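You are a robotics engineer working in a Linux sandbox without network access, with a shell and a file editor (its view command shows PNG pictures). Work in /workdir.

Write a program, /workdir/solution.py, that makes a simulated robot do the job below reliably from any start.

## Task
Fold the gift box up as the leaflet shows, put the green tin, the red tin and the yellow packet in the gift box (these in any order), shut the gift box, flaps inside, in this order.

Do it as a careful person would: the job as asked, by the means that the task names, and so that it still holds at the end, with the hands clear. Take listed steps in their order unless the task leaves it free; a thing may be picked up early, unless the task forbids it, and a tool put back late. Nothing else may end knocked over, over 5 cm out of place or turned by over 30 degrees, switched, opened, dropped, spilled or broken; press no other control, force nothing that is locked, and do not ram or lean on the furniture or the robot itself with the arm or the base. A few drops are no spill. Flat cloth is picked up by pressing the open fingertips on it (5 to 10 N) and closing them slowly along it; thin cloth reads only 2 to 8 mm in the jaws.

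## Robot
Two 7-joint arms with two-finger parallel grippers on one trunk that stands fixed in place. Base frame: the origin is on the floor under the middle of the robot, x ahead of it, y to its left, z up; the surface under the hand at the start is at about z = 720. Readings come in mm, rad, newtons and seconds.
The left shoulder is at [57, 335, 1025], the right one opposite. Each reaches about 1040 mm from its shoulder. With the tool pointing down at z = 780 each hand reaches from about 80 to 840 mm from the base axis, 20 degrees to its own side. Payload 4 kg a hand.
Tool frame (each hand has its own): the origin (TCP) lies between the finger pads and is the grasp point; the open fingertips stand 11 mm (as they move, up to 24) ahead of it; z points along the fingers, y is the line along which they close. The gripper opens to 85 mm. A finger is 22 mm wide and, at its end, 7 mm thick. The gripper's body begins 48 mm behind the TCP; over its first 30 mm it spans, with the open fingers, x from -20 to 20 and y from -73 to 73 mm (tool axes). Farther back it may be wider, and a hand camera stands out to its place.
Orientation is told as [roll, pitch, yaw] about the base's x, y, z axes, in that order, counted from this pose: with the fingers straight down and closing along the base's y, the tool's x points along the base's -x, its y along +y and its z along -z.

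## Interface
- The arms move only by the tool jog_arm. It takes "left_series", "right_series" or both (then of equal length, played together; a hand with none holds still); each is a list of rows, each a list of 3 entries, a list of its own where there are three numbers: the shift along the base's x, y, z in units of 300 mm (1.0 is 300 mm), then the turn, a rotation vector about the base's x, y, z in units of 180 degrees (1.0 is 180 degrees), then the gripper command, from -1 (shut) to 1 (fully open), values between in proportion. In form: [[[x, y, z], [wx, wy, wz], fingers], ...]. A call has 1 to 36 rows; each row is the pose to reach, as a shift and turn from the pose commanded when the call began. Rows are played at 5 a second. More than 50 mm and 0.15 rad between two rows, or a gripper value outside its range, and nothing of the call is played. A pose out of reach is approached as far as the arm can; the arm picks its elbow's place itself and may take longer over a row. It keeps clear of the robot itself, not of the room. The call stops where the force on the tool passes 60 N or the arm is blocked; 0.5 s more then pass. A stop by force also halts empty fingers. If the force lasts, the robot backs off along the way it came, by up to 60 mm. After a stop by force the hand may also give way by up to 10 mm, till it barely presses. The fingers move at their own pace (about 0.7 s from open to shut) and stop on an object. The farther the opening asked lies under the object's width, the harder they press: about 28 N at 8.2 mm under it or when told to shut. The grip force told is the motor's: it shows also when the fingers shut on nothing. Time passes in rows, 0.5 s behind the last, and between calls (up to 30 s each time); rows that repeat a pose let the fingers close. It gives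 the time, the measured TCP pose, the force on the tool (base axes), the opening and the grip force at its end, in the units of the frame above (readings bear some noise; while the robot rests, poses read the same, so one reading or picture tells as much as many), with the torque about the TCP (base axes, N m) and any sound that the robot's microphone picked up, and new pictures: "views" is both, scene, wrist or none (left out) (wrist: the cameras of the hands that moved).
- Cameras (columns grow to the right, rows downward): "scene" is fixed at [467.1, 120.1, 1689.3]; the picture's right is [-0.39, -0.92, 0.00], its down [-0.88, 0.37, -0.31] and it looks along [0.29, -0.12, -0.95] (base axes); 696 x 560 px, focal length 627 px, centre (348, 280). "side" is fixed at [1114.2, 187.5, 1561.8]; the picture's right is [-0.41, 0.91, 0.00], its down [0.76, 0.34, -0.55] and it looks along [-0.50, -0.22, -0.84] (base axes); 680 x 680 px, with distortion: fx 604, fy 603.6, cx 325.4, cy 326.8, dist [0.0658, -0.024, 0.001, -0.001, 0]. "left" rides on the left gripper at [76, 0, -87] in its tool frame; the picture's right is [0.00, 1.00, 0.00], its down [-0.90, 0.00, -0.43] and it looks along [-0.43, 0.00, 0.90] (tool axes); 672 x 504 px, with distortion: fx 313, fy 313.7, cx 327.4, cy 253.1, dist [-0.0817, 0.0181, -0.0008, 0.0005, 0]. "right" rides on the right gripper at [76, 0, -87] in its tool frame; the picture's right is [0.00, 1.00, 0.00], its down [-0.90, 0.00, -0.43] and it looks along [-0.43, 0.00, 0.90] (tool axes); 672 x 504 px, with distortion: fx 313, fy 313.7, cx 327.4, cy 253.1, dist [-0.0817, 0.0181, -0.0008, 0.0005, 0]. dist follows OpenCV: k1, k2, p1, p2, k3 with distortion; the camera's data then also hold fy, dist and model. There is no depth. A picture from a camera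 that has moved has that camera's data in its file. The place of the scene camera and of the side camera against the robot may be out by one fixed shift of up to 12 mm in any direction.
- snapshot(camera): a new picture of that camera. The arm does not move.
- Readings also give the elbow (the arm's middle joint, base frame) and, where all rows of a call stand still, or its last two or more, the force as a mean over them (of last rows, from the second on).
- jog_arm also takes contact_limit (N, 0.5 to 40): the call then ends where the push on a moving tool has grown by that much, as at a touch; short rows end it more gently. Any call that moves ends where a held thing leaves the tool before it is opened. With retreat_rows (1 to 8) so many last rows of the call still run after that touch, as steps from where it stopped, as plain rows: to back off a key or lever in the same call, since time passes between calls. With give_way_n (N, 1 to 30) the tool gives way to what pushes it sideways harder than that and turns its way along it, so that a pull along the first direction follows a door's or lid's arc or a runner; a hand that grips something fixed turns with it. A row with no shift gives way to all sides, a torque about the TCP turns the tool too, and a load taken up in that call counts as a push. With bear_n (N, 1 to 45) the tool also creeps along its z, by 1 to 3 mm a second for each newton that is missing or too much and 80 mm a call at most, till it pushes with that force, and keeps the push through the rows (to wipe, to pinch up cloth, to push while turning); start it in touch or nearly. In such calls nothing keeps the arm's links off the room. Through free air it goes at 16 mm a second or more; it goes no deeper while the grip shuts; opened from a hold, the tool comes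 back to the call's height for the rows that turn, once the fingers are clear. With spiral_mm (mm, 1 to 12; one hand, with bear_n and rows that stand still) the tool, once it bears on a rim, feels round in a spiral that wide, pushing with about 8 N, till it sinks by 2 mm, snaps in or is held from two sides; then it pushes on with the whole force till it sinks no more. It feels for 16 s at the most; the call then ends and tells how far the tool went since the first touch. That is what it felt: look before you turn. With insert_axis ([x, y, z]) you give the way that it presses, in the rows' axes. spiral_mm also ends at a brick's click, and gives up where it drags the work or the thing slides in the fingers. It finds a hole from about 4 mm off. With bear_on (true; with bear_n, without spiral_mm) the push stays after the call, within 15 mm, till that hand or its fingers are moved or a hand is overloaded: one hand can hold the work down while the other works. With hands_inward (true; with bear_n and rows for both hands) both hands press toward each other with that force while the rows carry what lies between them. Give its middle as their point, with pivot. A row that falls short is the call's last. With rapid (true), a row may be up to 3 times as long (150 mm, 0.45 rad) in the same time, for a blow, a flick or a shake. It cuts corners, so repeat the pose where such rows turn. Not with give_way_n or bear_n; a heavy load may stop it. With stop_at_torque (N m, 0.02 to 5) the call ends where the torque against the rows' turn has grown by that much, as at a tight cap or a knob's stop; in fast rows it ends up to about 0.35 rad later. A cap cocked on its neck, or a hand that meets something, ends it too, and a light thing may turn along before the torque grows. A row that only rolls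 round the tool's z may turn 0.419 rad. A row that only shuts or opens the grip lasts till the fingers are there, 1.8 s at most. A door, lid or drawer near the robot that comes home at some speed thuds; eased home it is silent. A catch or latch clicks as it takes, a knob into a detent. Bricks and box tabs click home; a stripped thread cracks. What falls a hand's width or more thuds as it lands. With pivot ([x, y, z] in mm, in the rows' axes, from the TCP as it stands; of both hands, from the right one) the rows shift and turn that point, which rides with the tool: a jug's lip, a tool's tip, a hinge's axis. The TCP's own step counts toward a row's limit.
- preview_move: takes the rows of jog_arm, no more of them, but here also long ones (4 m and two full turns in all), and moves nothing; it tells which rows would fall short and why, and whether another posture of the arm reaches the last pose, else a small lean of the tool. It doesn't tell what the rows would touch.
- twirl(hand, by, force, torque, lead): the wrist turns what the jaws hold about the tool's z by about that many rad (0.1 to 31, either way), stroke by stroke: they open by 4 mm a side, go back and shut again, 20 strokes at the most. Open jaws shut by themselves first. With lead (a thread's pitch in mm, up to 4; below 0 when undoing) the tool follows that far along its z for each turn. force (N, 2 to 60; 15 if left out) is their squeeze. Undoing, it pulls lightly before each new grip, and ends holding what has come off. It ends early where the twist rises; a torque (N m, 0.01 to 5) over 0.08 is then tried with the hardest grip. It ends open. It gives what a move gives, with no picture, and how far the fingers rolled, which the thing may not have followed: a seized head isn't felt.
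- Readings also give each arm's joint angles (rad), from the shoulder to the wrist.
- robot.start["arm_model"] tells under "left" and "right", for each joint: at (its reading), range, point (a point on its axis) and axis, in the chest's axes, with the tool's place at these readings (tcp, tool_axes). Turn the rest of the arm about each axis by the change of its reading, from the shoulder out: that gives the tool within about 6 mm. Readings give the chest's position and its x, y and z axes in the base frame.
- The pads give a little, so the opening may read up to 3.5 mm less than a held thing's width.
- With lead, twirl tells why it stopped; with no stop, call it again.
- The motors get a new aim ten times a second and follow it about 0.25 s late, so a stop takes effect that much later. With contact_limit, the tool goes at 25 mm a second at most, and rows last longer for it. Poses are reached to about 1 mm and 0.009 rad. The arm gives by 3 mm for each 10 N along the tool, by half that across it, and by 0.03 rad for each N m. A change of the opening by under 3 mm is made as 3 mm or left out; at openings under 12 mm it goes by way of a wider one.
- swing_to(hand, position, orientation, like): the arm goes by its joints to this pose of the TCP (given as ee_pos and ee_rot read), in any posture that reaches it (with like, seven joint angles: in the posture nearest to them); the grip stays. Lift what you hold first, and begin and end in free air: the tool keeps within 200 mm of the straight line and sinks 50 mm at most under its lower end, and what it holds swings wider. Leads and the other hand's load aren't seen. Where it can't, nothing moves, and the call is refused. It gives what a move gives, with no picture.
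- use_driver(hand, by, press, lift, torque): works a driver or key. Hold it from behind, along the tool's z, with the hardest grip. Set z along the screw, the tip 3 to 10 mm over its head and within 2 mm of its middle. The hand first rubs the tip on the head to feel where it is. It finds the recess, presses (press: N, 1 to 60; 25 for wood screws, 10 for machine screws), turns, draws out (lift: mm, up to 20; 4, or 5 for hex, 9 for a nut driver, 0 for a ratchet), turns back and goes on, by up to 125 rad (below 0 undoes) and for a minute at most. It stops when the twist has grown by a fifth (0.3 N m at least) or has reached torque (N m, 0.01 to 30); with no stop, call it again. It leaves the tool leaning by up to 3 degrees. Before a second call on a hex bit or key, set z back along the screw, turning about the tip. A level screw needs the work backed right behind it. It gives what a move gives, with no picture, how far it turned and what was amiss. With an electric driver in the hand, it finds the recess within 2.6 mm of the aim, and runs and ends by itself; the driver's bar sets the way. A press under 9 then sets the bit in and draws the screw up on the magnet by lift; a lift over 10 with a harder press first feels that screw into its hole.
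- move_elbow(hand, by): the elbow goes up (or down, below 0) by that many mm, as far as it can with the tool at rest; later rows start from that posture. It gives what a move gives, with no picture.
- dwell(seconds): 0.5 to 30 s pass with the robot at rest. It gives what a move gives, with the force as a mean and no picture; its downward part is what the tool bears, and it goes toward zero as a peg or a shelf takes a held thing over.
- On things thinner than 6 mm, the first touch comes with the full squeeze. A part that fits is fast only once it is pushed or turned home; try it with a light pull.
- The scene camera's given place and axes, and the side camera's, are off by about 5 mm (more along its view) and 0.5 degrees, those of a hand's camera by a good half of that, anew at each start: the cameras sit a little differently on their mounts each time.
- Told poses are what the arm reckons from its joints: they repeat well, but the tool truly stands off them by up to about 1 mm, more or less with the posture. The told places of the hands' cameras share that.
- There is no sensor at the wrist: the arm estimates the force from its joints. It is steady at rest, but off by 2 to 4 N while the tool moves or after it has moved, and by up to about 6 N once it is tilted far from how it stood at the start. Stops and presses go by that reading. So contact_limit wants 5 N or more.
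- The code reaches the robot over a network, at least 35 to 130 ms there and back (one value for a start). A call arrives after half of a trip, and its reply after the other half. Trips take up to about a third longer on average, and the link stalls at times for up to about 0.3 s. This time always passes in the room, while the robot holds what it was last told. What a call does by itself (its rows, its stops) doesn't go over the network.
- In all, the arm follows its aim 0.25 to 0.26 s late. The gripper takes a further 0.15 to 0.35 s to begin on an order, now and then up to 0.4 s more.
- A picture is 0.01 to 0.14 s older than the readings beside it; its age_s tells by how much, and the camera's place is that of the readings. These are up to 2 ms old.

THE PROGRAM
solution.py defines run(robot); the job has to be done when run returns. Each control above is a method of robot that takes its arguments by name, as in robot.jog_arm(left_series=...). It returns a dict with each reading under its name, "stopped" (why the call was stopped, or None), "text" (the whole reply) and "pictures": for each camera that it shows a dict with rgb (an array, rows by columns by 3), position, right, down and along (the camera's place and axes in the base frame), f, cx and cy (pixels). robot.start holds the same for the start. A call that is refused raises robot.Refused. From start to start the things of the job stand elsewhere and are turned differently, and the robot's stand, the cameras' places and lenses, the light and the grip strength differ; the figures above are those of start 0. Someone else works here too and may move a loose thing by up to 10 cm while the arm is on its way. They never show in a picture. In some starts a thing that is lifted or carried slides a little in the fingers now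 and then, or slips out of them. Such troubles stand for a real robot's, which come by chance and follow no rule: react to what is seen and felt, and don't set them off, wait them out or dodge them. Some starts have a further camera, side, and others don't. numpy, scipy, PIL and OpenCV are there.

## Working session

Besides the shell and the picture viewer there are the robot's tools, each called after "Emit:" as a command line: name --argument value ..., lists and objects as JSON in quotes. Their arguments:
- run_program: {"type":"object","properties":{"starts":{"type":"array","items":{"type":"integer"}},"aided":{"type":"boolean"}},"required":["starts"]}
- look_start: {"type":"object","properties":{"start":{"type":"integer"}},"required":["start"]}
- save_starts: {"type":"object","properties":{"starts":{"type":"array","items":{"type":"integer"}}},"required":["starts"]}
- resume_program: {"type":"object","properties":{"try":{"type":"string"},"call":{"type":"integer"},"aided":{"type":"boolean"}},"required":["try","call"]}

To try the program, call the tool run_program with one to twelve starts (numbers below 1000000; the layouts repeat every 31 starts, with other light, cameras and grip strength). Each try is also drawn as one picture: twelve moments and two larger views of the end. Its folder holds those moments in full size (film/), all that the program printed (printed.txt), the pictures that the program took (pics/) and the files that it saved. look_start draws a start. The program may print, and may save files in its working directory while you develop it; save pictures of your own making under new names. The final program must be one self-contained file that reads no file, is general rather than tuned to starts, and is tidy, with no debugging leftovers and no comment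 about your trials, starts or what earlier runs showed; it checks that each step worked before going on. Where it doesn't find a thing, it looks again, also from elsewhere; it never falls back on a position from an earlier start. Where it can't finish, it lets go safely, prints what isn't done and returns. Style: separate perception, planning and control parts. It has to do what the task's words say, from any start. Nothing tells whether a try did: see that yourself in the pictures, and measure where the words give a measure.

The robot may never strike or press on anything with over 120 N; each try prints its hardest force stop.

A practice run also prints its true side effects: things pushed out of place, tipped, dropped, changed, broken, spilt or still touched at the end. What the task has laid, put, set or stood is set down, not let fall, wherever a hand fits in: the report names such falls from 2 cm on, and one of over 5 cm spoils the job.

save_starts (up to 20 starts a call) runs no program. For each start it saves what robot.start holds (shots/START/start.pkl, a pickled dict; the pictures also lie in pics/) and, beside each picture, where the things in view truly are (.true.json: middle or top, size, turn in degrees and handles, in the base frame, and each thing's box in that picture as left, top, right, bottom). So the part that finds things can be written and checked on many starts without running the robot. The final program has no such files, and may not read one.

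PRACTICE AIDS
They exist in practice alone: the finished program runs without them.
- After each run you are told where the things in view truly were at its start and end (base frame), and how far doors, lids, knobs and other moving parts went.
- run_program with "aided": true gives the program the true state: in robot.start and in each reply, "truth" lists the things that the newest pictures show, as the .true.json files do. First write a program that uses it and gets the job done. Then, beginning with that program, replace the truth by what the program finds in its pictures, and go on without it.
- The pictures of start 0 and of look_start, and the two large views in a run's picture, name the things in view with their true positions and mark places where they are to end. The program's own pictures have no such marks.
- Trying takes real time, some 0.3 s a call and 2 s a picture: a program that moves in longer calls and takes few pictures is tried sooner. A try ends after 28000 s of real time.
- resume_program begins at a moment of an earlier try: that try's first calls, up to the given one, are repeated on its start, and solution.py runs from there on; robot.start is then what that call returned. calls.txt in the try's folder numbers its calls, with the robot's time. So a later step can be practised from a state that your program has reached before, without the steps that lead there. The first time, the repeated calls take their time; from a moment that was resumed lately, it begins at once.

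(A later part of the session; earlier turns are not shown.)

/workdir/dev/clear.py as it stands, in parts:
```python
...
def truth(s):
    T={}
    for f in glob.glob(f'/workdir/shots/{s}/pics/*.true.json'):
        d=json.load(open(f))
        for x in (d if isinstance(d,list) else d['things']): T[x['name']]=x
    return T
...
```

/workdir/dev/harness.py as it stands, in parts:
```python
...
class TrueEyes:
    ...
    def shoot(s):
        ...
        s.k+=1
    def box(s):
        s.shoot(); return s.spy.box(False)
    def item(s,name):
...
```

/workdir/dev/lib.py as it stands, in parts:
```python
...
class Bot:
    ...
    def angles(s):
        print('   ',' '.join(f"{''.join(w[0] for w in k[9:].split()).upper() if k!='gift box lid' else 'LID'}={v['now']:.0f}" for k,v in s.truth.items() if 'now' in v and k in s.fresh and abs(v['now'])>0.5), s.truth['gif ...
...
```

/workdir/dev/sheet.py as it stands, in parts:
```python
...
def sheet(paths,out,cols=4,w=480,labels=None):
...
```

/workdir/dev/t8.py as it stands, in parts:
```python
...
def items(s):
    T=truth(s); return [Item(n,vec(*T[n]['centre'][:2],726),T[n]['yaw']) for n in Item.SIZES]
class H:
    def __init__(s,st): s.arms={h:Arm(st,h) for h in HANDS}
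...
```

```bash
cd /workdir && cat dev/edges.json; echo; ls runs/053_start8/pics | sed -n 1,400p | grep png | tr '\n' ' ' | cut -c1-2500; sed -n 161,209p runs/053_start8/log.txt | cut -c1-190; cat dev/sheet.py; grep -h 'share' runs/053_start{0,1}/log.txt | tr '\n' ';'
```

```text
{"0": 488, "1": 437, "2": 437, "3": 437, "4": 386, "5": 488, "6": 335, "7": 437, "8": 335, "9": 386, "10": 488, "11": 437, "12": 437, "13": 437, "14": 437, "15": 386, "16": 437, "17": 437, "18": 386, "19": 386, "20": 437, "21": 437, "22": 488, "23": 437, "24": 386, "25": 437, "26": 335, "27": 386, "28": 437, "29": 488, "30": 437}
000_left.png 000_right.png 000_scene.png 000_side.png 001_scene.png 002_side.png 003_left.png 004_right.png 007_scene.png 008_side.png 009_left.png 010_right.png 017_scene.png 018_side.png 019_left.png 020_right.png 021_scene.png 022_side.png 023_left.png 024_right.png 025_scene.png 026_side.png 027_left.png 028_right.png 037_scene.png 038_side.png 039_left.png 040_right.png 050_scene.png 056_scene.png 057_side.png 058_left.png 059_right.png 064_scene.png 065_side.png 066_left.png 067_right.png 070_scene.png 071_side.png 072_left.png 073_right.png 080_scene.png 081_side.png 082_left.png 083_right.png 084_scene.png 085_side.png 086_left.png 087_right.png 097_scene.png 098_side.png 099_left.png 100_right.png 109_scene.png 112_scene.png 113_side.png 114_left.png 115_right.png 116_scene.png 117_side.png 118_left.png 119_right.png 132_scene.png 133_side.png 134_left.png 135_right.png 140_scene.png 143_scene.png 144_side.png 145_left.png 146_right.png 147_scene.png 148_side.png 149_left.png 150_right.png 161_scene.png 162_side.png 163_left.png 164_right.png 169_scene.png 172_scene.png 173_side.png 174_left.png 175_right.png 176_scene.png 177_side.png 178_left.png 179_right.png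 191_scene.png 192_side.png 193_left.png 194_right.png 199_scene.png 202_scene.png 203_side.png 204_left.png 205_right.png 206_scene.png 207_side.png 208_left.png 209_right.png 220_scene.png 221_side.png 222_left.png 223_right.png 228_scene.png 231_scene.png 232_side.png 233_left.png 234_right.png 235_scene.png 236_side.png 237_left.png 238_right.png 248_scene.png 249_side.png 250_left.png 251_right.png 259_scene.png 262_scene.png 263_side.png 264_left.png 265_right.png 266_scene.png 267_side.png 268_left.png 269_right.png 278_scene.png 279_side.png 280_left.png 281_right.png 285_scene.png 288_scene.png 289_side.png 290_left.png 291_right.png 292_scene.png 293_side.png 294_left.png 295_right.png 303_scene.png 304_side.png 305_left.png 306_right.png 310_scene.png 317_scene.png 325_scene.png 326_side.png 327_left.png 328_right.png 329_scene.png 330_side.png 331_left.png 332_right.png 338_scene.png 339_side.png 340_left.png 341_right.png 345_scene.png 350_scene.png 353_scene.png 354_side.png 355_left.png 356_right.png 361_scene.png 362_side.png 363_left.png 364_right.png 366_scene.png 367_side.png 368_left.png 369_right.png 375_scene.png 376_side.png 377_left.png 378_right.png 379_scene.png 380_side.png 381_left.png 382_right.png 390_scene.png 391_side.png 392_left.png 393_right.png 400_scene.
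# share 24 (0, 'left') 30
[270] t=447.7 jog_arm Lx14 | l p=380.6,360.3,980.3 F=1.4,-2.8,-1.0 w=60.1/0 | r p=480.7,-310.3,748.6 F=0.3,0.2,32.6 w=0.0/29 
[271] t=449.1 jog_arm Rx4 | l p=381.1,359.5,979.8 F=2.1,-3.5,-1.2 w=60.1/0 | r p=480.9,-310.7,818.7 F=1.1,-1.4,0.3 w=0.0/26 
[272] t=450.3 jog_arm Rx3 | l p=381.2,359.5,979.8 F=2.3,-3.9,-1.2 w=60.1/0 | r p=481.2,-310.2,909.9 F=0.9,0.4,-0.2 w=0.0/26 
[273] t=452.7 jog_arm Rx9 | l p=381.2,359.5,979.7 F=2.4,-1.5,-1.4 w=60.1/0 | r p=468.5,-315.9,909.5 F=2.1,-1.5,-2.3 w=0.0/26 
[274] t=454.4 jog_arm Rx5 | l p=381.1,359.5,979.8 F=1.9,-1.6,-0.4 w=60.1/0 | r p=468.4,-315.1,756.3 F=0.0,-1.5,-0.1 w=0.0/26 
[275] t=455.9 jog_arm Rx4 | l p=380.6,359.8,979.9 F=1.9,-1.8,-0.3 w=60.1/0 | r p=468.2,-315.2,748.6 F=-4.0,-1.8,36.7 w=0.0/29 
[276] t=463.0 swing_to left | l p=486.5,-120.7,910.5 F=-0.3,-2.3,1.5 w=60.1/0 | r p=468.3,-315.1,748.6 F=-3.6,-1.8,36.5 w=0.0/29 
[281] t=466.0 jog_arm Lx6 | l p=486.3,-120.7,794.6 F=-0.1,-2.7,-1.2 w=84.0/0 | r p=468.4,-315.1,748.6 F=-3.6,-1.8,36.5 w=0.0/29 
[282] t=474.5 jog_arm Lx36 | l p=485.8,-207.7,745.3 F=2.6,-8.0,-0.8 w=49.1/34 | r p=468.5,-315.1,748.6 F=-3.0,-1.3,36.1 w=0.0/29 
[283] t=476.3 jog_arm Lx6 | l p=484.2,-204.6,745.6 F=4.9,-14.8,-6.8 w=49.1/33 | r p=468.2,-312.2,748.6 F=-2.5,2.7,36.9 w=0.0/29 
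# [284]    rolled: 474,-267,-179 t0 front=81 top=30 inner=98 | l F=5,-15,-7 e=-2,-8,-1 w=49/33 | r F=-2,3,37 e=0,3,15 w=0/29
[285] t=477.6 jog_arm Lx3 | l p=483.3,-203.3,745.6 F=5.6,-15.1,-12.8 w=48.7/34 | r p=468.1,-311.2,748.7 F=-3.0,4.8,36.9 w=0.0/29 
[286] t=478.8 jog_arm Lx3 | l p=482.8,-202.9,748.8 F=7.0,-16.4,-15.0 w=49.1/34 | r p=467.7,-310.2,749.4 F=-3.0,6.0,38.6 w=0.0/29 
[287] t=484.0 jog_arm Lx23 | l p=476.2,-196.4,758.8 F=17.3,-1.9,12.8 w=51.7/39 | r p=463.9,-306.6,748.6 F=-7.6,8.7,38.3 w=0.0/29 
[288] t=485.0 jog_arm Lx2 | l p=476.1,-196.5,758.6 F=11.6,2.5,34.2 w=51.7/39 | r p=463.8,-306.7,748.5 F=-7.3,8.4,37.6 w=0.0/29 
[289] t=486.0 jog_arm Lx2 | l p=476.1,-196.7,758.5 F=4.0,2.8,32.1 w=51.2/39 | r p=463.8,-306.9,748.5 F=-7.4,8.0,37.2 w=0.0/28 
[290] t=486.8 jog_arm Lx1 | l p=476.2,-196.9,758.6 F=1.2,-0.4,26.7 w=51.2/39 | r p=463.8,-307.0,748.5 F=-7.1,8.3,36.2 w=0.0/29 
# [291]    pressed: 464,-260,-173 t0 front=80 top=31 inner=97 | l F=1,-0,27 e=-0,-7,21 w=51/39 | r F=-7,8,36 e=-4,8,15 w=0/29
[292] t=490.4 jog_arm Lx6 | l p=471.6,-205.5,790.3 F=2.4,-5.3,7.9 w=50.8/39 | r p=462.0,-307.1,756.9 F=0.5,-1.9,-0.9 w=0.0/26 stopped in row 6 (right hand): the force on the tool passed its 
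# [292] STOP stopped in row 6 (right hand): the force on the tool passed its limit at 67 N (the readings are from after the
# lock the front wall: stopped in row 6 (right hand): the force on the tool passed its limit at 67 N (the readings are from after the stop); the commanded pose is now the measured one
[293] t=493.0 jog_arm Lx8 | l p=448.7,-203.1,836.5 F=1.2,-5.0,1.7 w=71.2/0 | r p=462.6,-307.7,756.7 F=0.9,-1.8,-1.9 w=0.0/26 
[294] t=494.0 jog_arm Lx2 | l p=449.0,-202.6,906.1 F=0.6,-4.5,1.2 w=71.2/0 | r p=462.6,-307.7,756.7 F=0.8,-1.8,-1.8 w=0.0/25 
[295] t=497.6 jog_arm Lx15 | l p=379.6,362.7,976.4 F=0.1,-3.1,0.6 w=71.2/0 | r p=462.6,-307.7,756.7 F=0.8,-0.7,-1.9 w=0.0/25 
[296] t=499.9 jog_arm Rx8 | l p=380.1,361.9,976.2 F=-0.1,-2.8,0.7 w=71.2/0 | r p=456.0,-321.8,812.4 F=1.3,-1.3,-2.1 w=0.0/26 
[297] t=501.1 jog_arm Rx3 | l p=380.1,361.9,976.2 F=0.4,-1.7,1.8 w=71.2/0 | r p=456.1,-322.3,910.1 F=0.6,-1.4,-0.3 w=0.0/26 
[298] t=503.3 jog_arm Rx7 | l p=380.1,361.8,976.3 F=1.2,-1.5,2.0 w=71.2/0 | r p=380.6,-561.1,980.7 F=0.6,-1.3,0.6 w=0.0/26 
# [302] lock the front wall False t=503: 461,-279,-172 t0 front=49? top=25? inner=62? NW=1
# share 27 (2, 'left') 30
[307] t=509.3 jog_arm Rx13 | l p=380.0,361.9,976.3 F=1.5,-3.7,1.7 w=71.2/0 | r p=472.7,-324.8,910.1 F=2.1,-2.0,-0.1 w=0.0/26 
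[308] t=511.0 jog_arm Rx5 | l p=379.9,362.1,976.4 F=2.1,-3.4,0.4 w=71.2/0 | r p=472.9,-324.1,757.8 F=1.5,-1.9,-0.6 w=0.0/25 
[309] t=512.4 jog_arm Rx4 | l p=379.3,362.5,976.5 F=2.3,-3.5,0.4 w=71.2/0 | r p=472.5,-325.2,748.3 F=-4.7,-5.1,30.5 w=0.0/29 
[310] t=513.2 jog_arm Rx1 | l p=379.3,362.6,976.4 F=2.2,-3.4,0.4 w=71.2/0 | r p=472.3,-325.3,748.2 F=0.0,-1.8,31.7 w=0.0/29 
[311] t=518.7 swing_to left | l p=451.6,-128.9,910.4 F=0.2,-2.7,-1.6 w=71.2/0 | r p=472.3,-325.3,748.2 F=0.2,-1.7,31.9 w=0.0/29 
[316] t=521.0 jog_arm Lx6 | l p=452.0,-129.7,793.8 F=0.7,-3.4,-1.5 w=84.0/0 | r p=472.4,-325.3,748.2 F=0.3,-1.8,31.6 w=0.0/29 
[317] t=529.3 jog_arm Lx36 | l p=454.2,-224.3,763.2 F=0.3,-2.5,5.0 w=46.4/2 | r p=472.5,-325.4,748.2 F=0.5,-2.0,31.7 w=0.0/29 
[318] t=532.7 jog_arm Lx14 | l p=451.8,-206.1,749.4 F=3.2,-1.8,3.7 w=9.2/19 | r p=472.5,-325.5,748.2 F=1.0,-2.5,31.8 w=0.0/28 
# [319]    rolled: 461,-279,-172 t0 front=90 top=66 inner=114 NW=1? | l F=3,-2,4 e=1,0,1 w=9/19 | r F=1,-2,32 e=4,0,15 w=0/28
[320] t=536.3 jog_arm Lx12 | l p=448.0,-206.2,752.0 F=11.1,-0.3,9.6 w=9.2/38 | r p=472.4,-325.1,749.9 F=-0.5,-2.6,35.3 w=0.0/29 
[321] t=537.3 jog_arm Lx2 | l p=448.7,-206.3,750.7 F=6.0,4.0,25.8 w=9.7/39 | r p=472.3,-325.0,748.4 F=0.1,-2.5,31.7 w=0.0/29 
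[322] t=538.3 jog_arm Lx2 | l p=448.7,-206.3,750.6 F=3.0,0.8,29.0 w=9.7/39 | r p=472.2,-325.1,748.4 F=0.2,-2.5,31.5 w=0.0/29 
[323] t=539.1 jog_arm Lx1 | l p=448.7,-206.3,750.5 F=2.6,-4.0,28.3 w=9.7/39 | r p=472.2,-325.1,748.4 F=0.3,-2.3,30.9 w=0.0/29 
# [323] heard: click, click
# [324]    pressed: 460,-279,-172 t0 front=90 top=81 inner=99 NW=1? | l F=3,-4,28 e=0,-6,20 w=10/39 | r F=0,-2,31 e=4,1,15 w=0/29
[325] t=541.9 jog_arm Lx6 | l p=445.6,-217.9,821.3 F=1.5,-5.9,2.8 w=29.6/0 | r p=471.9,-324.8,748.4 F=0.0,-1.1,31.8 w=0.0/29 
[326] t=543.5 jog_arm Lx3 | l p=445.8,-217.0,910.2 F=0.6,-4.7,1.3 w=29.6/0 | r p=471.9,-324.8,748.4 F=0.2,-1.1,31.5 w=0.0/28 
# [330] lock the front wall True t=544: 459,-279,-171 t0 front=90 top=78 inner=101 lid=-1 NW=1?
[331] t=547.6 jog_arm Lx15 | l p=379.9,360.4,980.2 F=-0.9,-3.1,-0.3 w=29.6/0 | r p=472.0,-324.8,748.4 F=0.0,-1.4,31.7 w=0.0/29 
import sys,cv2,numpy as np
def sheet(paths,out,cols=4,w=480,labels=None):
    ims=[]
    for i,p in enumerate(paths):
        im=cv2.imread(p) if isinstance(p,str) else p
        h=int(im.shape[0]*w/im.shape[1]); im=cv2.resize(im,(w,h),interpolation=cv2.INTER_AREA)
        if labels: cv2.putText(im,str(labels[i]),(5,20),0,0.7,(0,0,255),2)
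        ims.append(im)
    H=max(i.shape[0] for i in ims)
    rows=(len(ims)+cols-1)//cols
    S=np.zeros((rows*H,cols*w,3),np.uint8)
    for i,im in enumerate(ims):
        S[(i//cols)*H:(i//cols)*H+im.shape[0],(i%cols)*w:(i%cols+1)*w]=im
    cv2.imwrite(out,S)
# share 45 (0, 'right') 30;# share 45 (0, 'right') 30;# share 30 (3, 'right') 30;# share 46 (0, 'right') 20;# share 46 (0, 'right') 20;# share 24 (0, 'right') 30;# share 41 (0, 'left') 10;# share 51 (0, 'left') 10;# share 38 (4, 'left') 20;# share 25 (1, 'left') 30;# share 35 (0, 'right') 30;# share 38 (1, 'right') 38;# share 49 (0, 'right') 20;# share 47 (0, 'right') 20;# share 41 (0, 'right') 45;# share 41 (0, 'right') 45;# share 29 (3, 'right') 30;# share 46 (0, 'right') 20;# share 46 (0, 'right') 20;# share 24 (0, 'right') 30;# share 40 (0, 'left') 10;# share 51 (0, 'left') 10;# share 38 (4, 'left') 20;# share 24 (1, 'left') 30;# share 27 (1, 'right') 38;# share 45 (0, 'right') 20;# share 51 (0, 'right') 10;# share 47 (0, 'right') 20;
```

```bash
cd /workdir && python3 - <<'E'
import sys; sys.path.insert(0,'dev')
from sheet import sheet
d='runs/053_start8/pics/'
import os
def quad(n): return [d+f'{n:03d}_scene.png',d+f'{n+1:03d}_side.png',d+f'{n+2:03d}_left.png',d+f'{n+3:03d}_right.png']
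sheet(quad(17)+quad(97)+quad(202),'dev/a.png',4,480)
sheet(quad(231)+quad(288)+quad(325),'dev/b.png',4,480)
E
cat dev/lib.py | sed -n 1,60p; cat dev/t8.py; cat dev/t7.py
```

```text
import numpy as np, cv2, pickle, json
from scipy.spatial.transform import Rotation as Rot, Slerp
R0=np.diag([-1.,1.,-1.])
def rpy2R(r): return Rot.from_euler('xyz',r).as_matrix()@R0
def R2rpy(R): return Rot.from_matrix(R@R0).as_euler('xyz')
def rv(v): return Rot.from_rotvec(v).as_matrix()
def Rz(d): return rv([0,0,np.radians(d)])
def Rx(d): return rv([np.radians(d),0,0])
def Ry(d): return rv([0,np.radians(d),0])
def g2w(w): return float(np.clip(w/42.5-1,-1,1))
class Bot:
    def __init__(s,robot):
        s.r=robot; s.last=robot.start; s.cmd={}; s.n=0
        for h in('left','right'):
            s.sync(h); s.cmd[h][2]=85. if s.last[h+'_width']>83 else (0. if s.last[h+'_width']<5 else s.last[h+'_width'])
        s.truth={}
        s.upd(robot.start)
    def upd(s,r):
        if 'time_s' in r and 'left_ee_pos' in r: s.last=r
        t=r.get('truth')
        if t:
            s.fresh=set()
            if isinstance(t,dict): t=t.get('things',t)
            for x in t: s.truth[x['name']]=x; s.fresh.add(x['name'])
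    def meas(s,h): return np.array(s.last[h+'_ee_pos'],float),rpy2R(s.last[h+'_ee_rot'])
    def sync(s,h):
        p,R=s.meas(h); w=s.cmd[h][2] if h in s.cmd else 85.
        s.cmd[h]=[p,R,w]
    def dense(s,h,wps,step,ang):
        p,R,w=s.cmd[h]; out=[]
        for q in wps:
            p1=np.array(q[0],float); R1=R if q[1] is None else q[1]; w1=w if len(q)<3 or q[2] is None else q[2]
            d=Rot.from_matrix(R1@R.T).as_rotvec()
            n=max(1,int(np.ceil(max(np.linalg.norm(p1-p)/step,np.linalg.norm(d)/ang))))
            for k in range(1,n+1): out.append((p+(p1-p)*k/n,rv(d*k/n)@R,w1))
            p,R,w=p1,R1,w1
        return out
    def go(s,left=None,right=None,step=40,ang=0.13,**kw):
        P={h:s.dense(h,w,step,ang) for h,w in(('left',left),('right',right)) if w}
        n=max(len(v) for v in P.values())
        for h in P: P[h]+=[P[h][-1]]*(n-len(P[h]))
        i=0
        while i<n:
            m=min(36,n-i)
            for h in P:
                for k in range(m):
                    if Rot.from_matrix(P[h][i+k][1]@s.cmd[h][1].T).magnitude()>2.9: m=k;break
            a={}
            for h in P:
                p,R,w=s.cmd[h]
                a[h+'_series']=[[((q-p)/300).tolist(),(Rot.from_matrix(Q@R.T).as_rotvec()/np.pi).tolist(),g2w(x)] for q,Q,x in P[h][i:i+m]]
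            r=s.r.jog_arm(**a,**kw); s.upd(r); s.n+=1
            for h in P: s.cmd[h]=list(P[h][i+m-1])
            if 'short' in r['text'] or 'reach' in r['text']:
                print('SHORT',[l for l in r['text'].split('\n') if 'short' in l or 'reach' in l])
                for h in P: s.sync(h)
                return r
            if r['stopped']:
                print('STOPPED',r['stopped'][:90])
                for h in P: s.sync(h)
import sys,time; sys.path.insert(0,'/workdir/dev')
from clear import *
import core
EDGE=json.load(open('/workdir/dev/edges.json'))
def items(s):
    T=truth(s); return [Item(n,vec(*T[n]['centre'][:2],726),T[n]['yaw']) for n in Item.SIZES]
class H:
    def __init__(s,st): s.arms={h:Arm(st,h) for h in HANDS}
class Dry(Folder):
    def fold(s,plans,spots,seconds=0,keep=False): s.take_places(plans,spots,keep)
    def take_places(s,plans,spots,keep=False):
        box=s.look()
        m,rank,hand,touch=share_work(s.hands.arms,plans(box),[box.point(*sp,HALF) for sp in spots],s.held if keep else None)
        if touch is None: s.log.append('FAIL'); s.held=None; return
        s.held=(other(hand),touch)
core.print=lambda *a: LOG.append(f"{a[1]}{a[2][1][0]}{a[2][0]}/{a[3]}")
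for s in map(int,sys.argv[1:]):
    t0=time.time(); LOG=[]; st=start(s); box=tbox(s); d=Dry(H(st),lambda: box); d.log=LOG
    A,B=work_places(EDGE[str(s)],items(s))
    d.fold_side('near side'); box=Box(A.x,A.y,180,{'near side':88}); d.held=None
    d.fold_side('far side'); box.angles['far side']=88
    for n in('near back ear','far back ear','far front ear','near front ear'):
        d.fold_ear(n); box.angles[n]=88
    d.curl_front(); box.angles.update(top=64,inner=8); d.lift_front(); box.angles.update(front=28,top=66,inner=12)
    d.take_places(lambda box: [Rolling(box, lean) for lean in (0, 15, 30)], [("base", 0, 35)], True)
    box.angles.update(front=90,top=88,inner=91); box=Box(B.x,B.y,180,box.angles); d.held=None
    for n in('near wing','far wing'): d.fold_wing(n); box.angles[n]=97
    d.fold_flap(); box.angles['flap']=57; d.erect_back(); box.angles['back']=36
    p=Packer(d.hands,None); r=[]
    for it in items(s):
        pl=p.choose(it,box); r.append(type(pl).__name__[0]+str(round(np.degrees(np.arccos(-pl.entry()[1][2,2])))))
        if isinstance(pl,Nudging):
            it.position=pl.goal; pl=p.choose(it,box); r.append(type(pl).__name__[0])
        if it.round:
            it.position=box.floor(5,2); pl=p.choose(it,box); r.append('n'+(str(round(np.degrees(np.arccos(-pl.entry()[1][2,2])))) if pl else 'FAIL'))
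    S=Shutting(box,0); a=d.hands.arms
    ok=within_reach('right',a['right'],[above('right',S.entry())]+S.bring_over()+[S.astride(87)]+S.right_off()), within_reach('left',a['left'],[above('left',S.on_wall()),S.on_wall()]+S.to_flap(S.on_wall()[:2])+[t['left'][0] for t in S.tuck()]+S.press_home()['left'])
    print(s,f'{A.x:.0f},{A.y:.0f},{B.y:.0f}',' '.join(LOG),'|',' '.join(r),ok,f'{time.time()-t0:.0f}s',flush=True)
import sys; sys.path.insert(0,'/workdir/dev')
from clear import *
from lib import project
def table_edge(pics):
    xs=np.arange(260,600,2.); ys=np.arange(-500,200,6.)
    P=np.stack([*np.meshgrid(xs,ys),np.full((len(ys),len(xs)),720.)],-1); steps=[]
    for c in pics:
        uv=project(c,P).astype(np.float32)
        g=cv2.remap(np.log(c['rgb'].astype(np.float32).mean(2)+10),uv[...,0],uv[...,1],cv2.INTER_LINEAR,borderValue=np.nan)
        steps.append(g[:,6:]-g[:,:-6])
    st=np.vstack(steps); sc=np.nansum(np.clip(st,-.6,.6),0)
    sc=np.convolve(sc,np.ones(3)/3,'same')
    return xs[3:-3][sc.argmax()]
if __name__=='__main__':
    E={}
    for s in range(31):
        p=start(s)['pictures']
        E[s]=table_edge([p['scene']])
        print(s,E[s],table_edge([p['side']]),table_edge([p['left'],p['right']]),tbox(s).x, end=' | ' if s%3<2 else '\n')
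    json.dump(E,open('/workdir/dev/edges.json','w'))
```

View /workdir/dev/a.png

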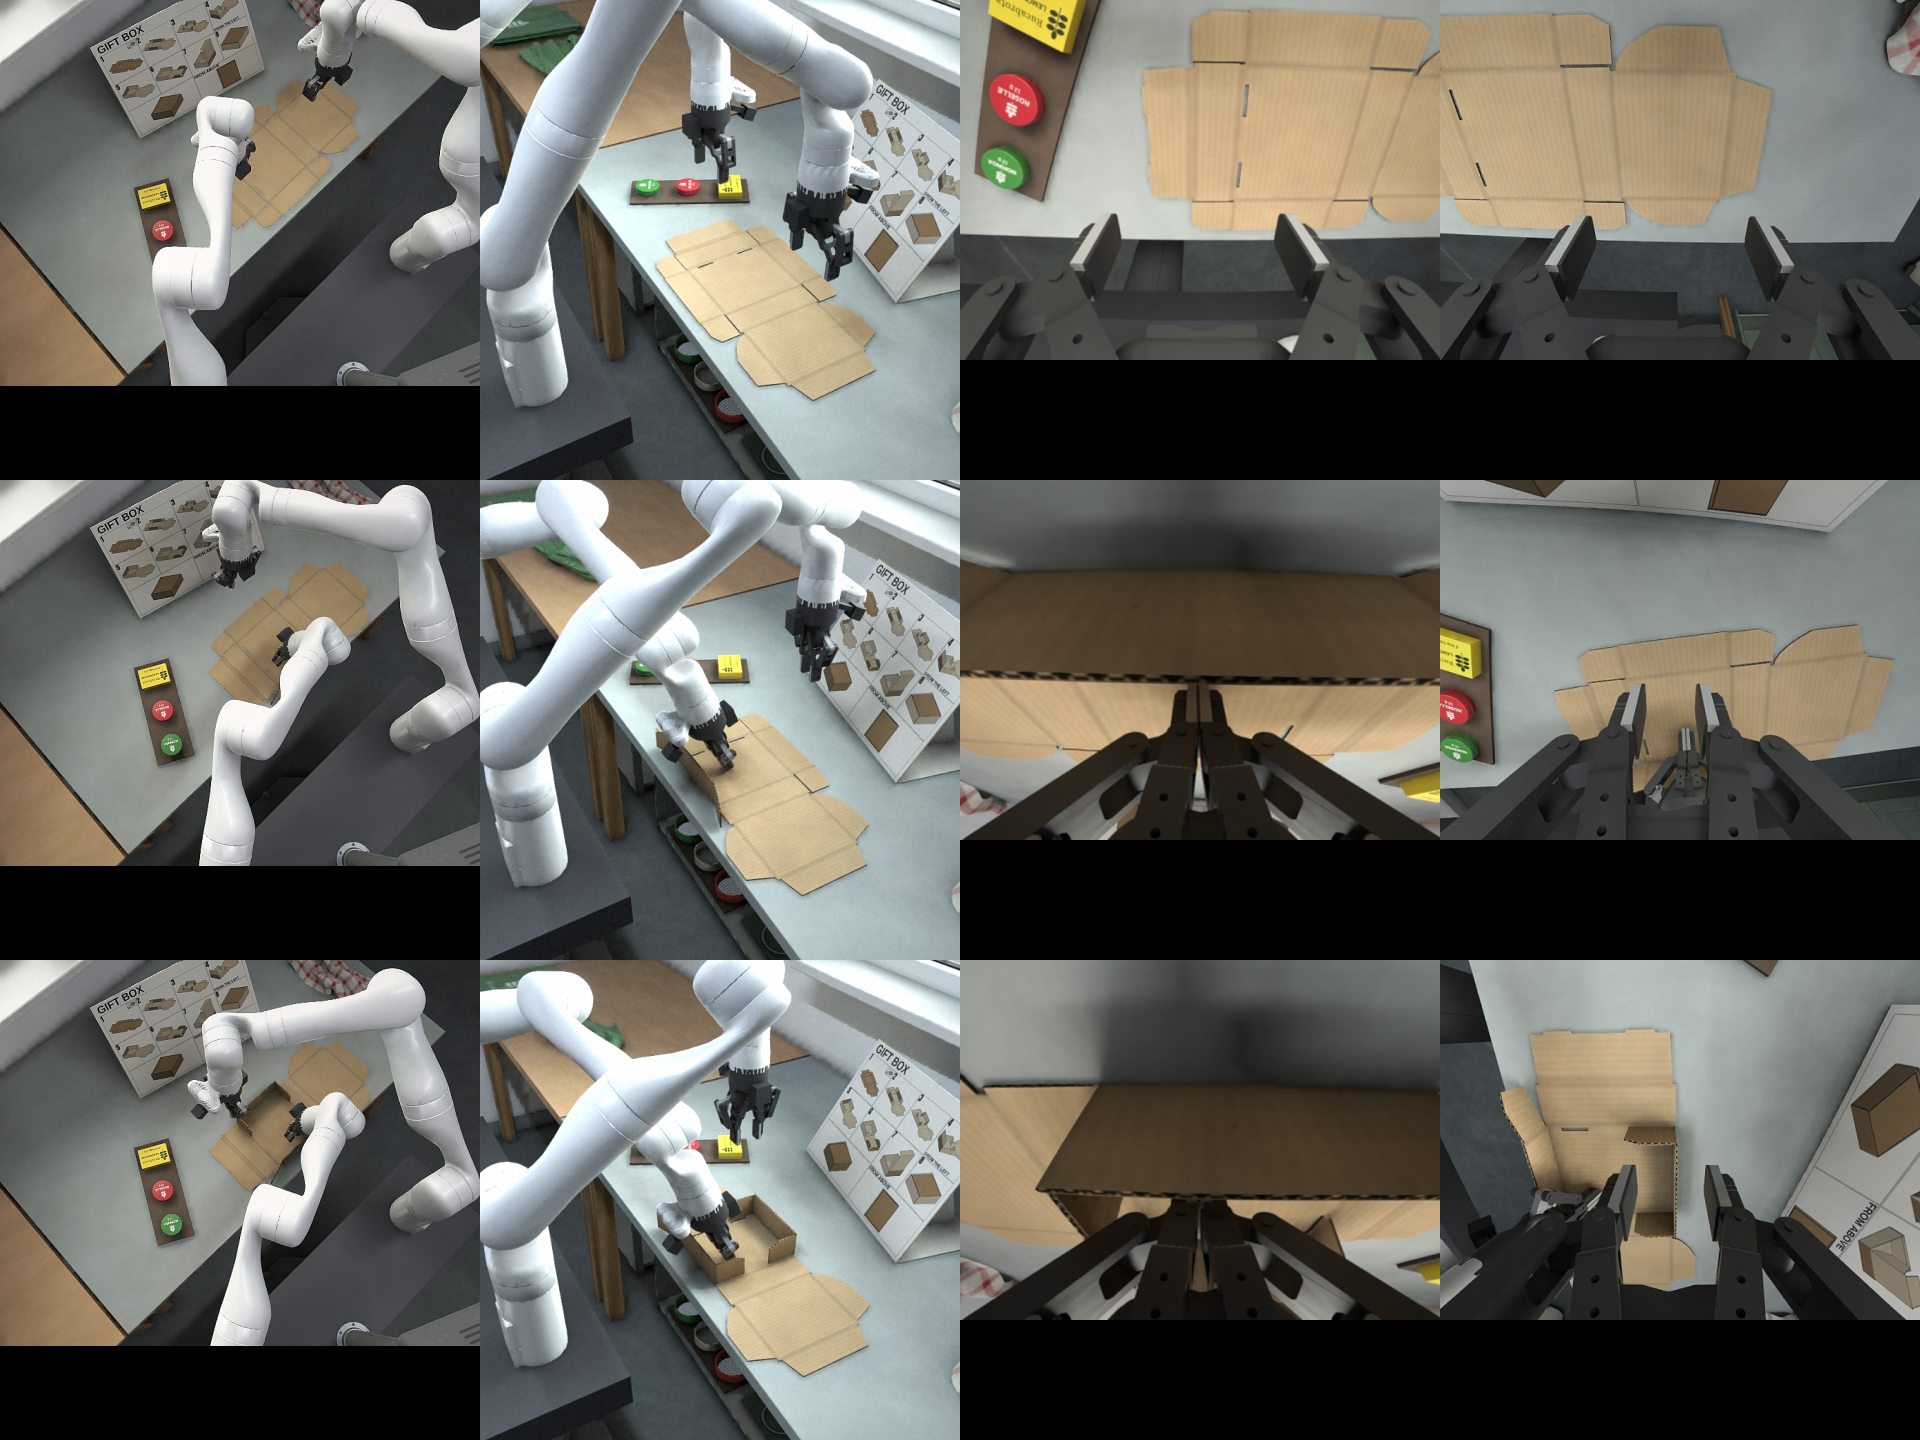

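```bash
cd /workdir && cp core.py dev/core_053.py && grep -n '^#' runs/053_start22/log.txt | head -8 | cut -c1-150 && python3 - <<'E'
import re
s=open('core.py').read()
def rep(a,b,n=1):
    global s
    assert s.count(a)==n,(a,s.count(a))
    s=s.replace(a,b)
# tucking lean
rep('''    def __init__(self, box, name, camera, angle=150.0):
        self.name, self.angle = name, angle
''','''    def __init__(self, box, name, camera, lean):
        self.name, self.angle = name, 150.0
''')
rep("self.rot = tool(camera * self.out)\n","self.rot = tool(camera * self.out, camera * lean)\n")
rep("[Tucking(box, name, camera) for camera in (1, -1)]","[Tucking(box, name, camera, lean) for lean in (0, 10, 20) for camera in (1, -1)]")
# rolling further
rep('''[self.pinch(roll) for roll in range(70, 126, 5)]
                + [self.astride(height, 46) for height in (15, 10, 5, 0, -2)]
                + [self.astride(-1, width) for width in (41, 36, 31, 26, 21, 15, 0, 0, 0, 0)])''','''[self.pinch(roll) for roll in range(70, 141, 5)]
                + [self.astride(height, 39) for height in (12, 8, 4, 0, -2)]
                + [self.astride(-1, width) for width in (35, 31, 26, 21, 15, 0, 0, 0, 0)])''')
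rep("[Rolling(box, lean) for lean in (0, 15, 30)]","[Rolling(box, lean) for lean in (15, 30)]")
rep('''                hands.move({hand: [plan.astride(height, 0)] * 3})
''','''                hands.move({hand: [plan.astride(height, 0)] * 3})
        if hands.opening(hand) > 20:
            raise Trouble("the inner wall does not come down")
''')
rep("x = max(edge + 90, 470)","x = max(edge + 90, 482)")
# edge approach
rep('''        hands.move({hand: [plan.at_edge(-8, plan.ON_TABLE)]}, step=4)
''','''        hands.move({hand: plan.approach()}, step=4)
''')
rep('''    def hand_over(self, inward):
''','''    def approach(self):
        """The fingers come down on the table only just before the card, as the table may end close by."""
        return [self.at_edge(-8, 1), self.at_edge(-3, 1), self.at_edge(-3, self.ON_TABLE)]

    def hand_over(self, inward):
''')
# tried plans
rep('''def share_work(arms, plans, spots, held=None):
''','''def share_work(arms, plans, spots, held=None, tried=()):
''')
rep('''    held is a hold that is already taken, as (hand, pose). It is kept if it leaves room enough.
''','''    held is a hold that is already taken, as (hand, pose). It is kept if it leaves room enough.
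    tried are the ranks of plans that have failed; others are preferred to them.
''')
rep("costs = [1.5 * rank + 2 * order + (0.3","costs = [1.5 * rank + 8 * tried.count(rank) + 2 * order + (0.3")
rep('''        if held and held[0] != hand and room_for(balls(*held), worker, card) > 30:''','''        if held and held[0] != hand and rank not in tried and room_for(balls(*held), worker, card) > 30:''')
rep('''        self.held = None

    def hold(''','''        self.held = None
        self.tried = []

    def confirm(self, box):
        """Looks again before a hand comes down. The box must still be where the plan has it."""
        now = self.look()
        if not now.near(box, 15, 6):
            raise Trouble("the box has been moved")
        return now

    def hold(''')
rep("for spot in spots], held)","for spot in spots], held, self.tried)")
rep('''            hands.hover(other(hand), touch)
            self.hold(other(hand), touch)
        hands.hover(hand, plans(box)[rank].entry())
        plan = plans(self.look())[rank]
''','''            hands.hover(other(hand), touch)
            self.confirm(box)
            self.hold(other(hand), touch)
        hands.hover(hand, plans(box)[rank].entry())
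        plan = plans(self.confirm(box))[rank]
        self.tried.append(rank)
''')
rep("plan = Drawing(self.look(), camera, lean)","plan = Drawing(self.confirm(box), camera, lean)")
rep('''        hands.hover(hand, pinch(self.look(), 50))
        box = self.look()
''','''        box = self.look()
        hands.hover(hand, pinch(box, 50))
        box = self.confirm(box)
''')
rep('''        hands.hover("left", Shutting(self.look(), 0).on_wall())
        plan = Shutting(self.look(), 0)
''','''        box = self.look()
        hands.hover("left", Shutting(box).on_wall())
        plan = Shutting(self.confirm(box))
''')
rep('''    def __init__(self, box, swing):
        self.box, self.swing = box, swing
''','''    def __init__(self, box):
        self.box = box
''')
rep("        rot = turn(rot[:, 1], self.swing) @ rot\n","")
rep('''    def shifted(self, shift):
        return Box(self.x + shift[0], self.y + shift[1], self.yaw, self.angles)
''','''    def near(self, place, distance, degrees):
        return np.hypot(self.x - place.x, self.y - place.y) < distance and abs(wrap(self.yaw - place.yaw)) < degrees
''')
rep('''    def shifted(self, hand, shift, width=None):
        position, rot, now = self.aim[hand]
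        return position + shift, rot, now if width is None else width

    def grip(self, hand, width):
        self.move({hand: [self.shifted(hand, 0, width)] * 4})

''','')
rep('''        for _ in range(self.TRIES):
            self.eyes.tag = what
''','''        self.folder.tried = []
        for _ in range(self.TRIES):
            self.eyes.tag = what
''')
rep('''lambda box: np.hypot(box.x - goal.x, box.y - goal.y) < 15 and abs(wrap(box.yaw - goal.yaw)) < 6,
                     self.folder.slide''','''lambda box: box.near(goal, 15, 6), self.folder.slide''')
open('core.py','w').write(s)
t=open('dev/t8.py').read()
t=t.replace("box=Box(A.x,A.y,180,{'near side':88})","box=Box(A.x+DX,A.y+DY,180+DW,{'near side':88})").replace("Box(B.x,B.y,180,","Box(B.x+DX,B.y+DY,180+DW,").replace("Shutting(box,0)","Shutting(box)").replace("(0, 15, 30)], [(\"base\", 0, 35)]","(15, 30)], [(\"base\", 0, 35)]")
t=t.replace("import core\n","import core,os\nDX,DY,DW=map(float,os.environ.get('D','0,0,0').split(','))\n")
t=t.replace("top=64,inner=8","front=12,top=53,inner=3").replace("front=28,top=66,inner=12","front=28,top=53,inner=3")
open('dev/t8.py','w').write(t)
E
grep -n 'shifted' core.py; (D=7,-14,2 python3 dev/t8.py 22 0 5 10 29 8 > /tmp/t8a.txt &  D=7,-14,-2 python3 dev/t8.py 22 6 26 4 2 3 > /tmp/t8b.txt; wait); cat /tmp/t8a.txt /tmp/t8b.txt
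```

```text
5:# share -2 (0, 'right') 45
12:# share 48 (0, 'left') 20
24:# [54]    bent: 581,-246,164 t0 NS=150 NBE=-41 NFE=-41 | l F=-5,6,7 e=-4,-1,3 w=40/1 | r F=0,-1,32 e=6,0,20 w=0/19
27:# [60] fold the near side True t=99: 581,-246,164 t0 NBE=-21 NFE=-21
37:# [81] slide the box True t=134: 579,-255,-180 t0 NBE=-20 NFE=-21
38:# share 30 (3, 'right') 30
53:# [104]    bent: 579,-258,180 t0 FS=147 NBE=-20 FBE=-28 NFE=-20 FFE=-28 | l F=-0,2,30 e=5,-7,28 w=0/19 | r F=7,-1,6 e=5,0,5 w=40/0
56:# [110] fold the far side True t=195: 579,-258,180 t0 NBE=-20 FBE=-13 NFE=-20 FFE=-13
22 578,-255,-130 -2r0/45 31r3/30 43r0/30 99r0/0 18r0/30 44l2/10 51l0/10 4r1/45 25l0/30 22r0/45 38r1/38 45r0/30 48r0/20 | C20 n5 C5 n5 C0 (True, True) 13s
0 578,-220,-70 45r0/30 31r3/30 46r0/20 46r0/20 18r0/30 44l2/10 51l0/10 38l4/20 25l0/30 25r0/38 38r1/38 48r0/20 48r0/20 | C0 n0 C10 n0 N40 C (True, True) 15s
5 578,-220,-70 48l0/20 31r3/30 46r0/20 46r0/20 18r0/30 44l2/10 51l0/10 38l4/20 25l0/30 25r0/38 38r1/38 48r0/20 48r0/20 | C5 n0 C0 n0 C0 (True, True) 14s
10 578,-220,-79 48l0/20 31r3/30 46r0/20 46r0/20 18r0/30 44l2/10 51l0/10 38l4/20 25l0/30 25r0/38 38r1/38 48r0/20 48r0/20 | C10 n0 C0 n0 C0 (True, True) 13s
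29 578,-220,-70 45l0/10 31r3/30 46r0/20 46r0/20 18r0/30 44l2/10 51l0/10 38l4/20 25l0/30 25r0/38 38r1/38 48r0/20 48r0/20 | C0 n0 C15 n0 N40 C (True, True) 14s
8 482,-260,-122 48l0/20 48r0/20 46r0/20 46r0/20 45l4/10 44l2/10 48l2/10 38l4/20 25l0/30 29r1/38 45r0/20 48r0/20 48r0/20 | C0 n0 C0 n0 C0 (True, True) 13s
22 578,-255,-130 -2r0/45 31r3/30 43r0/30 99r0/0 18r0/30 45l2/10 51l0/10 37l4/20 28l0/30 20r0/30 38r1/38 45r0/30 48r0/20 | C20 n5 C5 n5 C0 (True, True) 13s
6 482,-220,-84 48l0/20 48r0/20 46r0/20 46r0/20 44l2/10 45l2/10 51l0/10 37l4/20 28l0/30 25r1/38 45r0/20 51r0/10 48r0/20 | C0 n0 C0 n0 C0 (True, True) 15s
26 482,-220,-70 48l0/20 48r0/20 46r0/20 46r0/20 44l2/10 45l2/10 51l0/10 37l4/20 28l0/30 25r1/38 45r0/20 51r0/10 48r0/20 | C0 n0 C0 n0 C0 (True, True) 15s
4 482,-227,-89 48l0/20 48r0/20 46r0/20 46r0/20 44l2/10 45l2/10 51l0/10 37l4/20 28l0/30 25r1/38 45r0/20 51r0/10 48r0/20 | C0 n0 C0 n0 C0 (True, True) 14s
2 527,-220,-77 43r0/38 31r3/30 46r0/20 46r0/20 45l4/10 45l2/10 51l0/10 37l4/20 28l0/30 25r1/38 45r0/20 49r0/20 48r0/20 | C5 n0 C0 n0 C0 (True, True) 16s
3 527,-220,-70 48r0/20 31r3/30 46r0/20 46r0/20 45l4/10 45l2/10 51l0/10 37l4/20 28l0/30 25r1/38 45r0/20 51r0/10 48r0/20 | C20 n0 C0 n0 C0 (True, True) 15s
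```

```bash
cd /workdir && python3 - <<'E'
s=open('core.py').read()
i=s.index('class Job:')
s=s[:i]+'''class Job:
    """The steps of the job in their order, each with its check."""

    TRIES = 5

    def __init__(self, hands, eyes):
        self.hands, self.eyes = hands, eyes
        self.folder, self.packer = Folder(hands, eyes.box), Packer(hands, eyes)
        self.place = self.slide = None

    def achieve(self, what, done, action, *arguments):
        """Repeats an action till it is seen to have worked. A box that has strayed is first slid back."""
        self.folder.tried = []
        for attempt in range(self.TRIES):
            self.eyes.tag = what
            try:
                if self.place and not self.eyes.box().near(self.place, *((8, 3) if attempt else (25, 6))):
                    self.slide(self.place)
                action(*arguments)
            except Trouble as trouble:
                print(f"{what}: {trouble}")
                self.folder.back_off()
            self.eyes.tag = 'after ' + what
            ok = done(self.eyes.box())
            self.report(what, ok)
            if ok:
                return
        raise Trouble(f"could not {what}")

    def bend(self, name, least, action, *arguments):
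        self.achieve(f"fold the {name}", lambda box: box.angles[name] > least, action, *arguments)

    def move_box(self, place, hand, wall, camera):
        self.place, self.slide = None, lambda goal: self.folder.slide(hand, wall, goal, camera)
        self.achieve("slide the box", lambda box: box.near(place, 15, 5), self.slide, place)
        self.place = place

    def fold_sides(self, place):
        self.bend("near side", 84, self.folder.fold_side, "near side", place.x)
        self.move_box(place, "right", "near side", Y)
        self.bend("far side", 84, self.folder.fold_side, "far side")
        for name in ("near back ear", "far back ear", "far front ear", "near front ear"):
            self.bend(name, 78, self.folder.fold_ear, name)

    def fold_front(self):
        def total(box, *names):
            return sum(box.angles[name] for name in names)

        self.achieve("raise the inner wall", lambda box: total(box, "front", "top", "inner") > 50, self.folder.curl_front)
        self.bend("front", 18, self.folder.lift_front)
        self.achieve("lock the front wall", lambda box: box.angles["front"] > 80 and total(box, "top", "inner") > 165,
                     self.folder.roll_front)

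    def fold_lid(self, place):
        self.move_box(place, "left", "front", -X)
        for name in ("near wing", "far wing"):
            self.bend(name, 86, self.folder.fold_wing, name)
        self.bend("flap", 45, self.folder.fold_flap)
        self.bend("back", 22, self.folder.erect_back)
        self.folder.let_go()

    def fill(self):
        for name in Item.SIZES:
            self.eyes.tag = name
            self.packer.pack(name)

    def shut(self):
        self.achieve("shut the lid", lambda box: box.angles["back"] + box.angles["lid"] > 172, self.folder.shut)

    def report(self, what, ok):
        pass
'''
open('core.py','w').write(s)
h=open('dev/harness.py').read()
h=h.replace('''    def box(s):
        s.shoot(); return s.spy.box(False)''','''    last=None
    def box(s):
        if s.last is not s.hands.reading: s.shoot()
        s.last=s.hands.reading
        b=s.spy.box(False)
        cur={n:np.array(s.spy.truth[n]['centre'][:2]) for n in ['gift box',*Item.SIZES] if n in s.spy.truth}
        for n,p in cur.items():
            if n in s.prev and np.linalg.norm(p-s.prev[n])>20: print(f'[{s.spy.n}] MOVED {n} {s.prev[n]} -> {p} during {s.tag}')
        s.prev=cur
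        return b
    prev={}''')
open('dev/harness.py','w').write(h)
E
cat solution.py
```

```text
import sys; sys.path.insert(0,'/workdir/dev')
from full_aided import run
```

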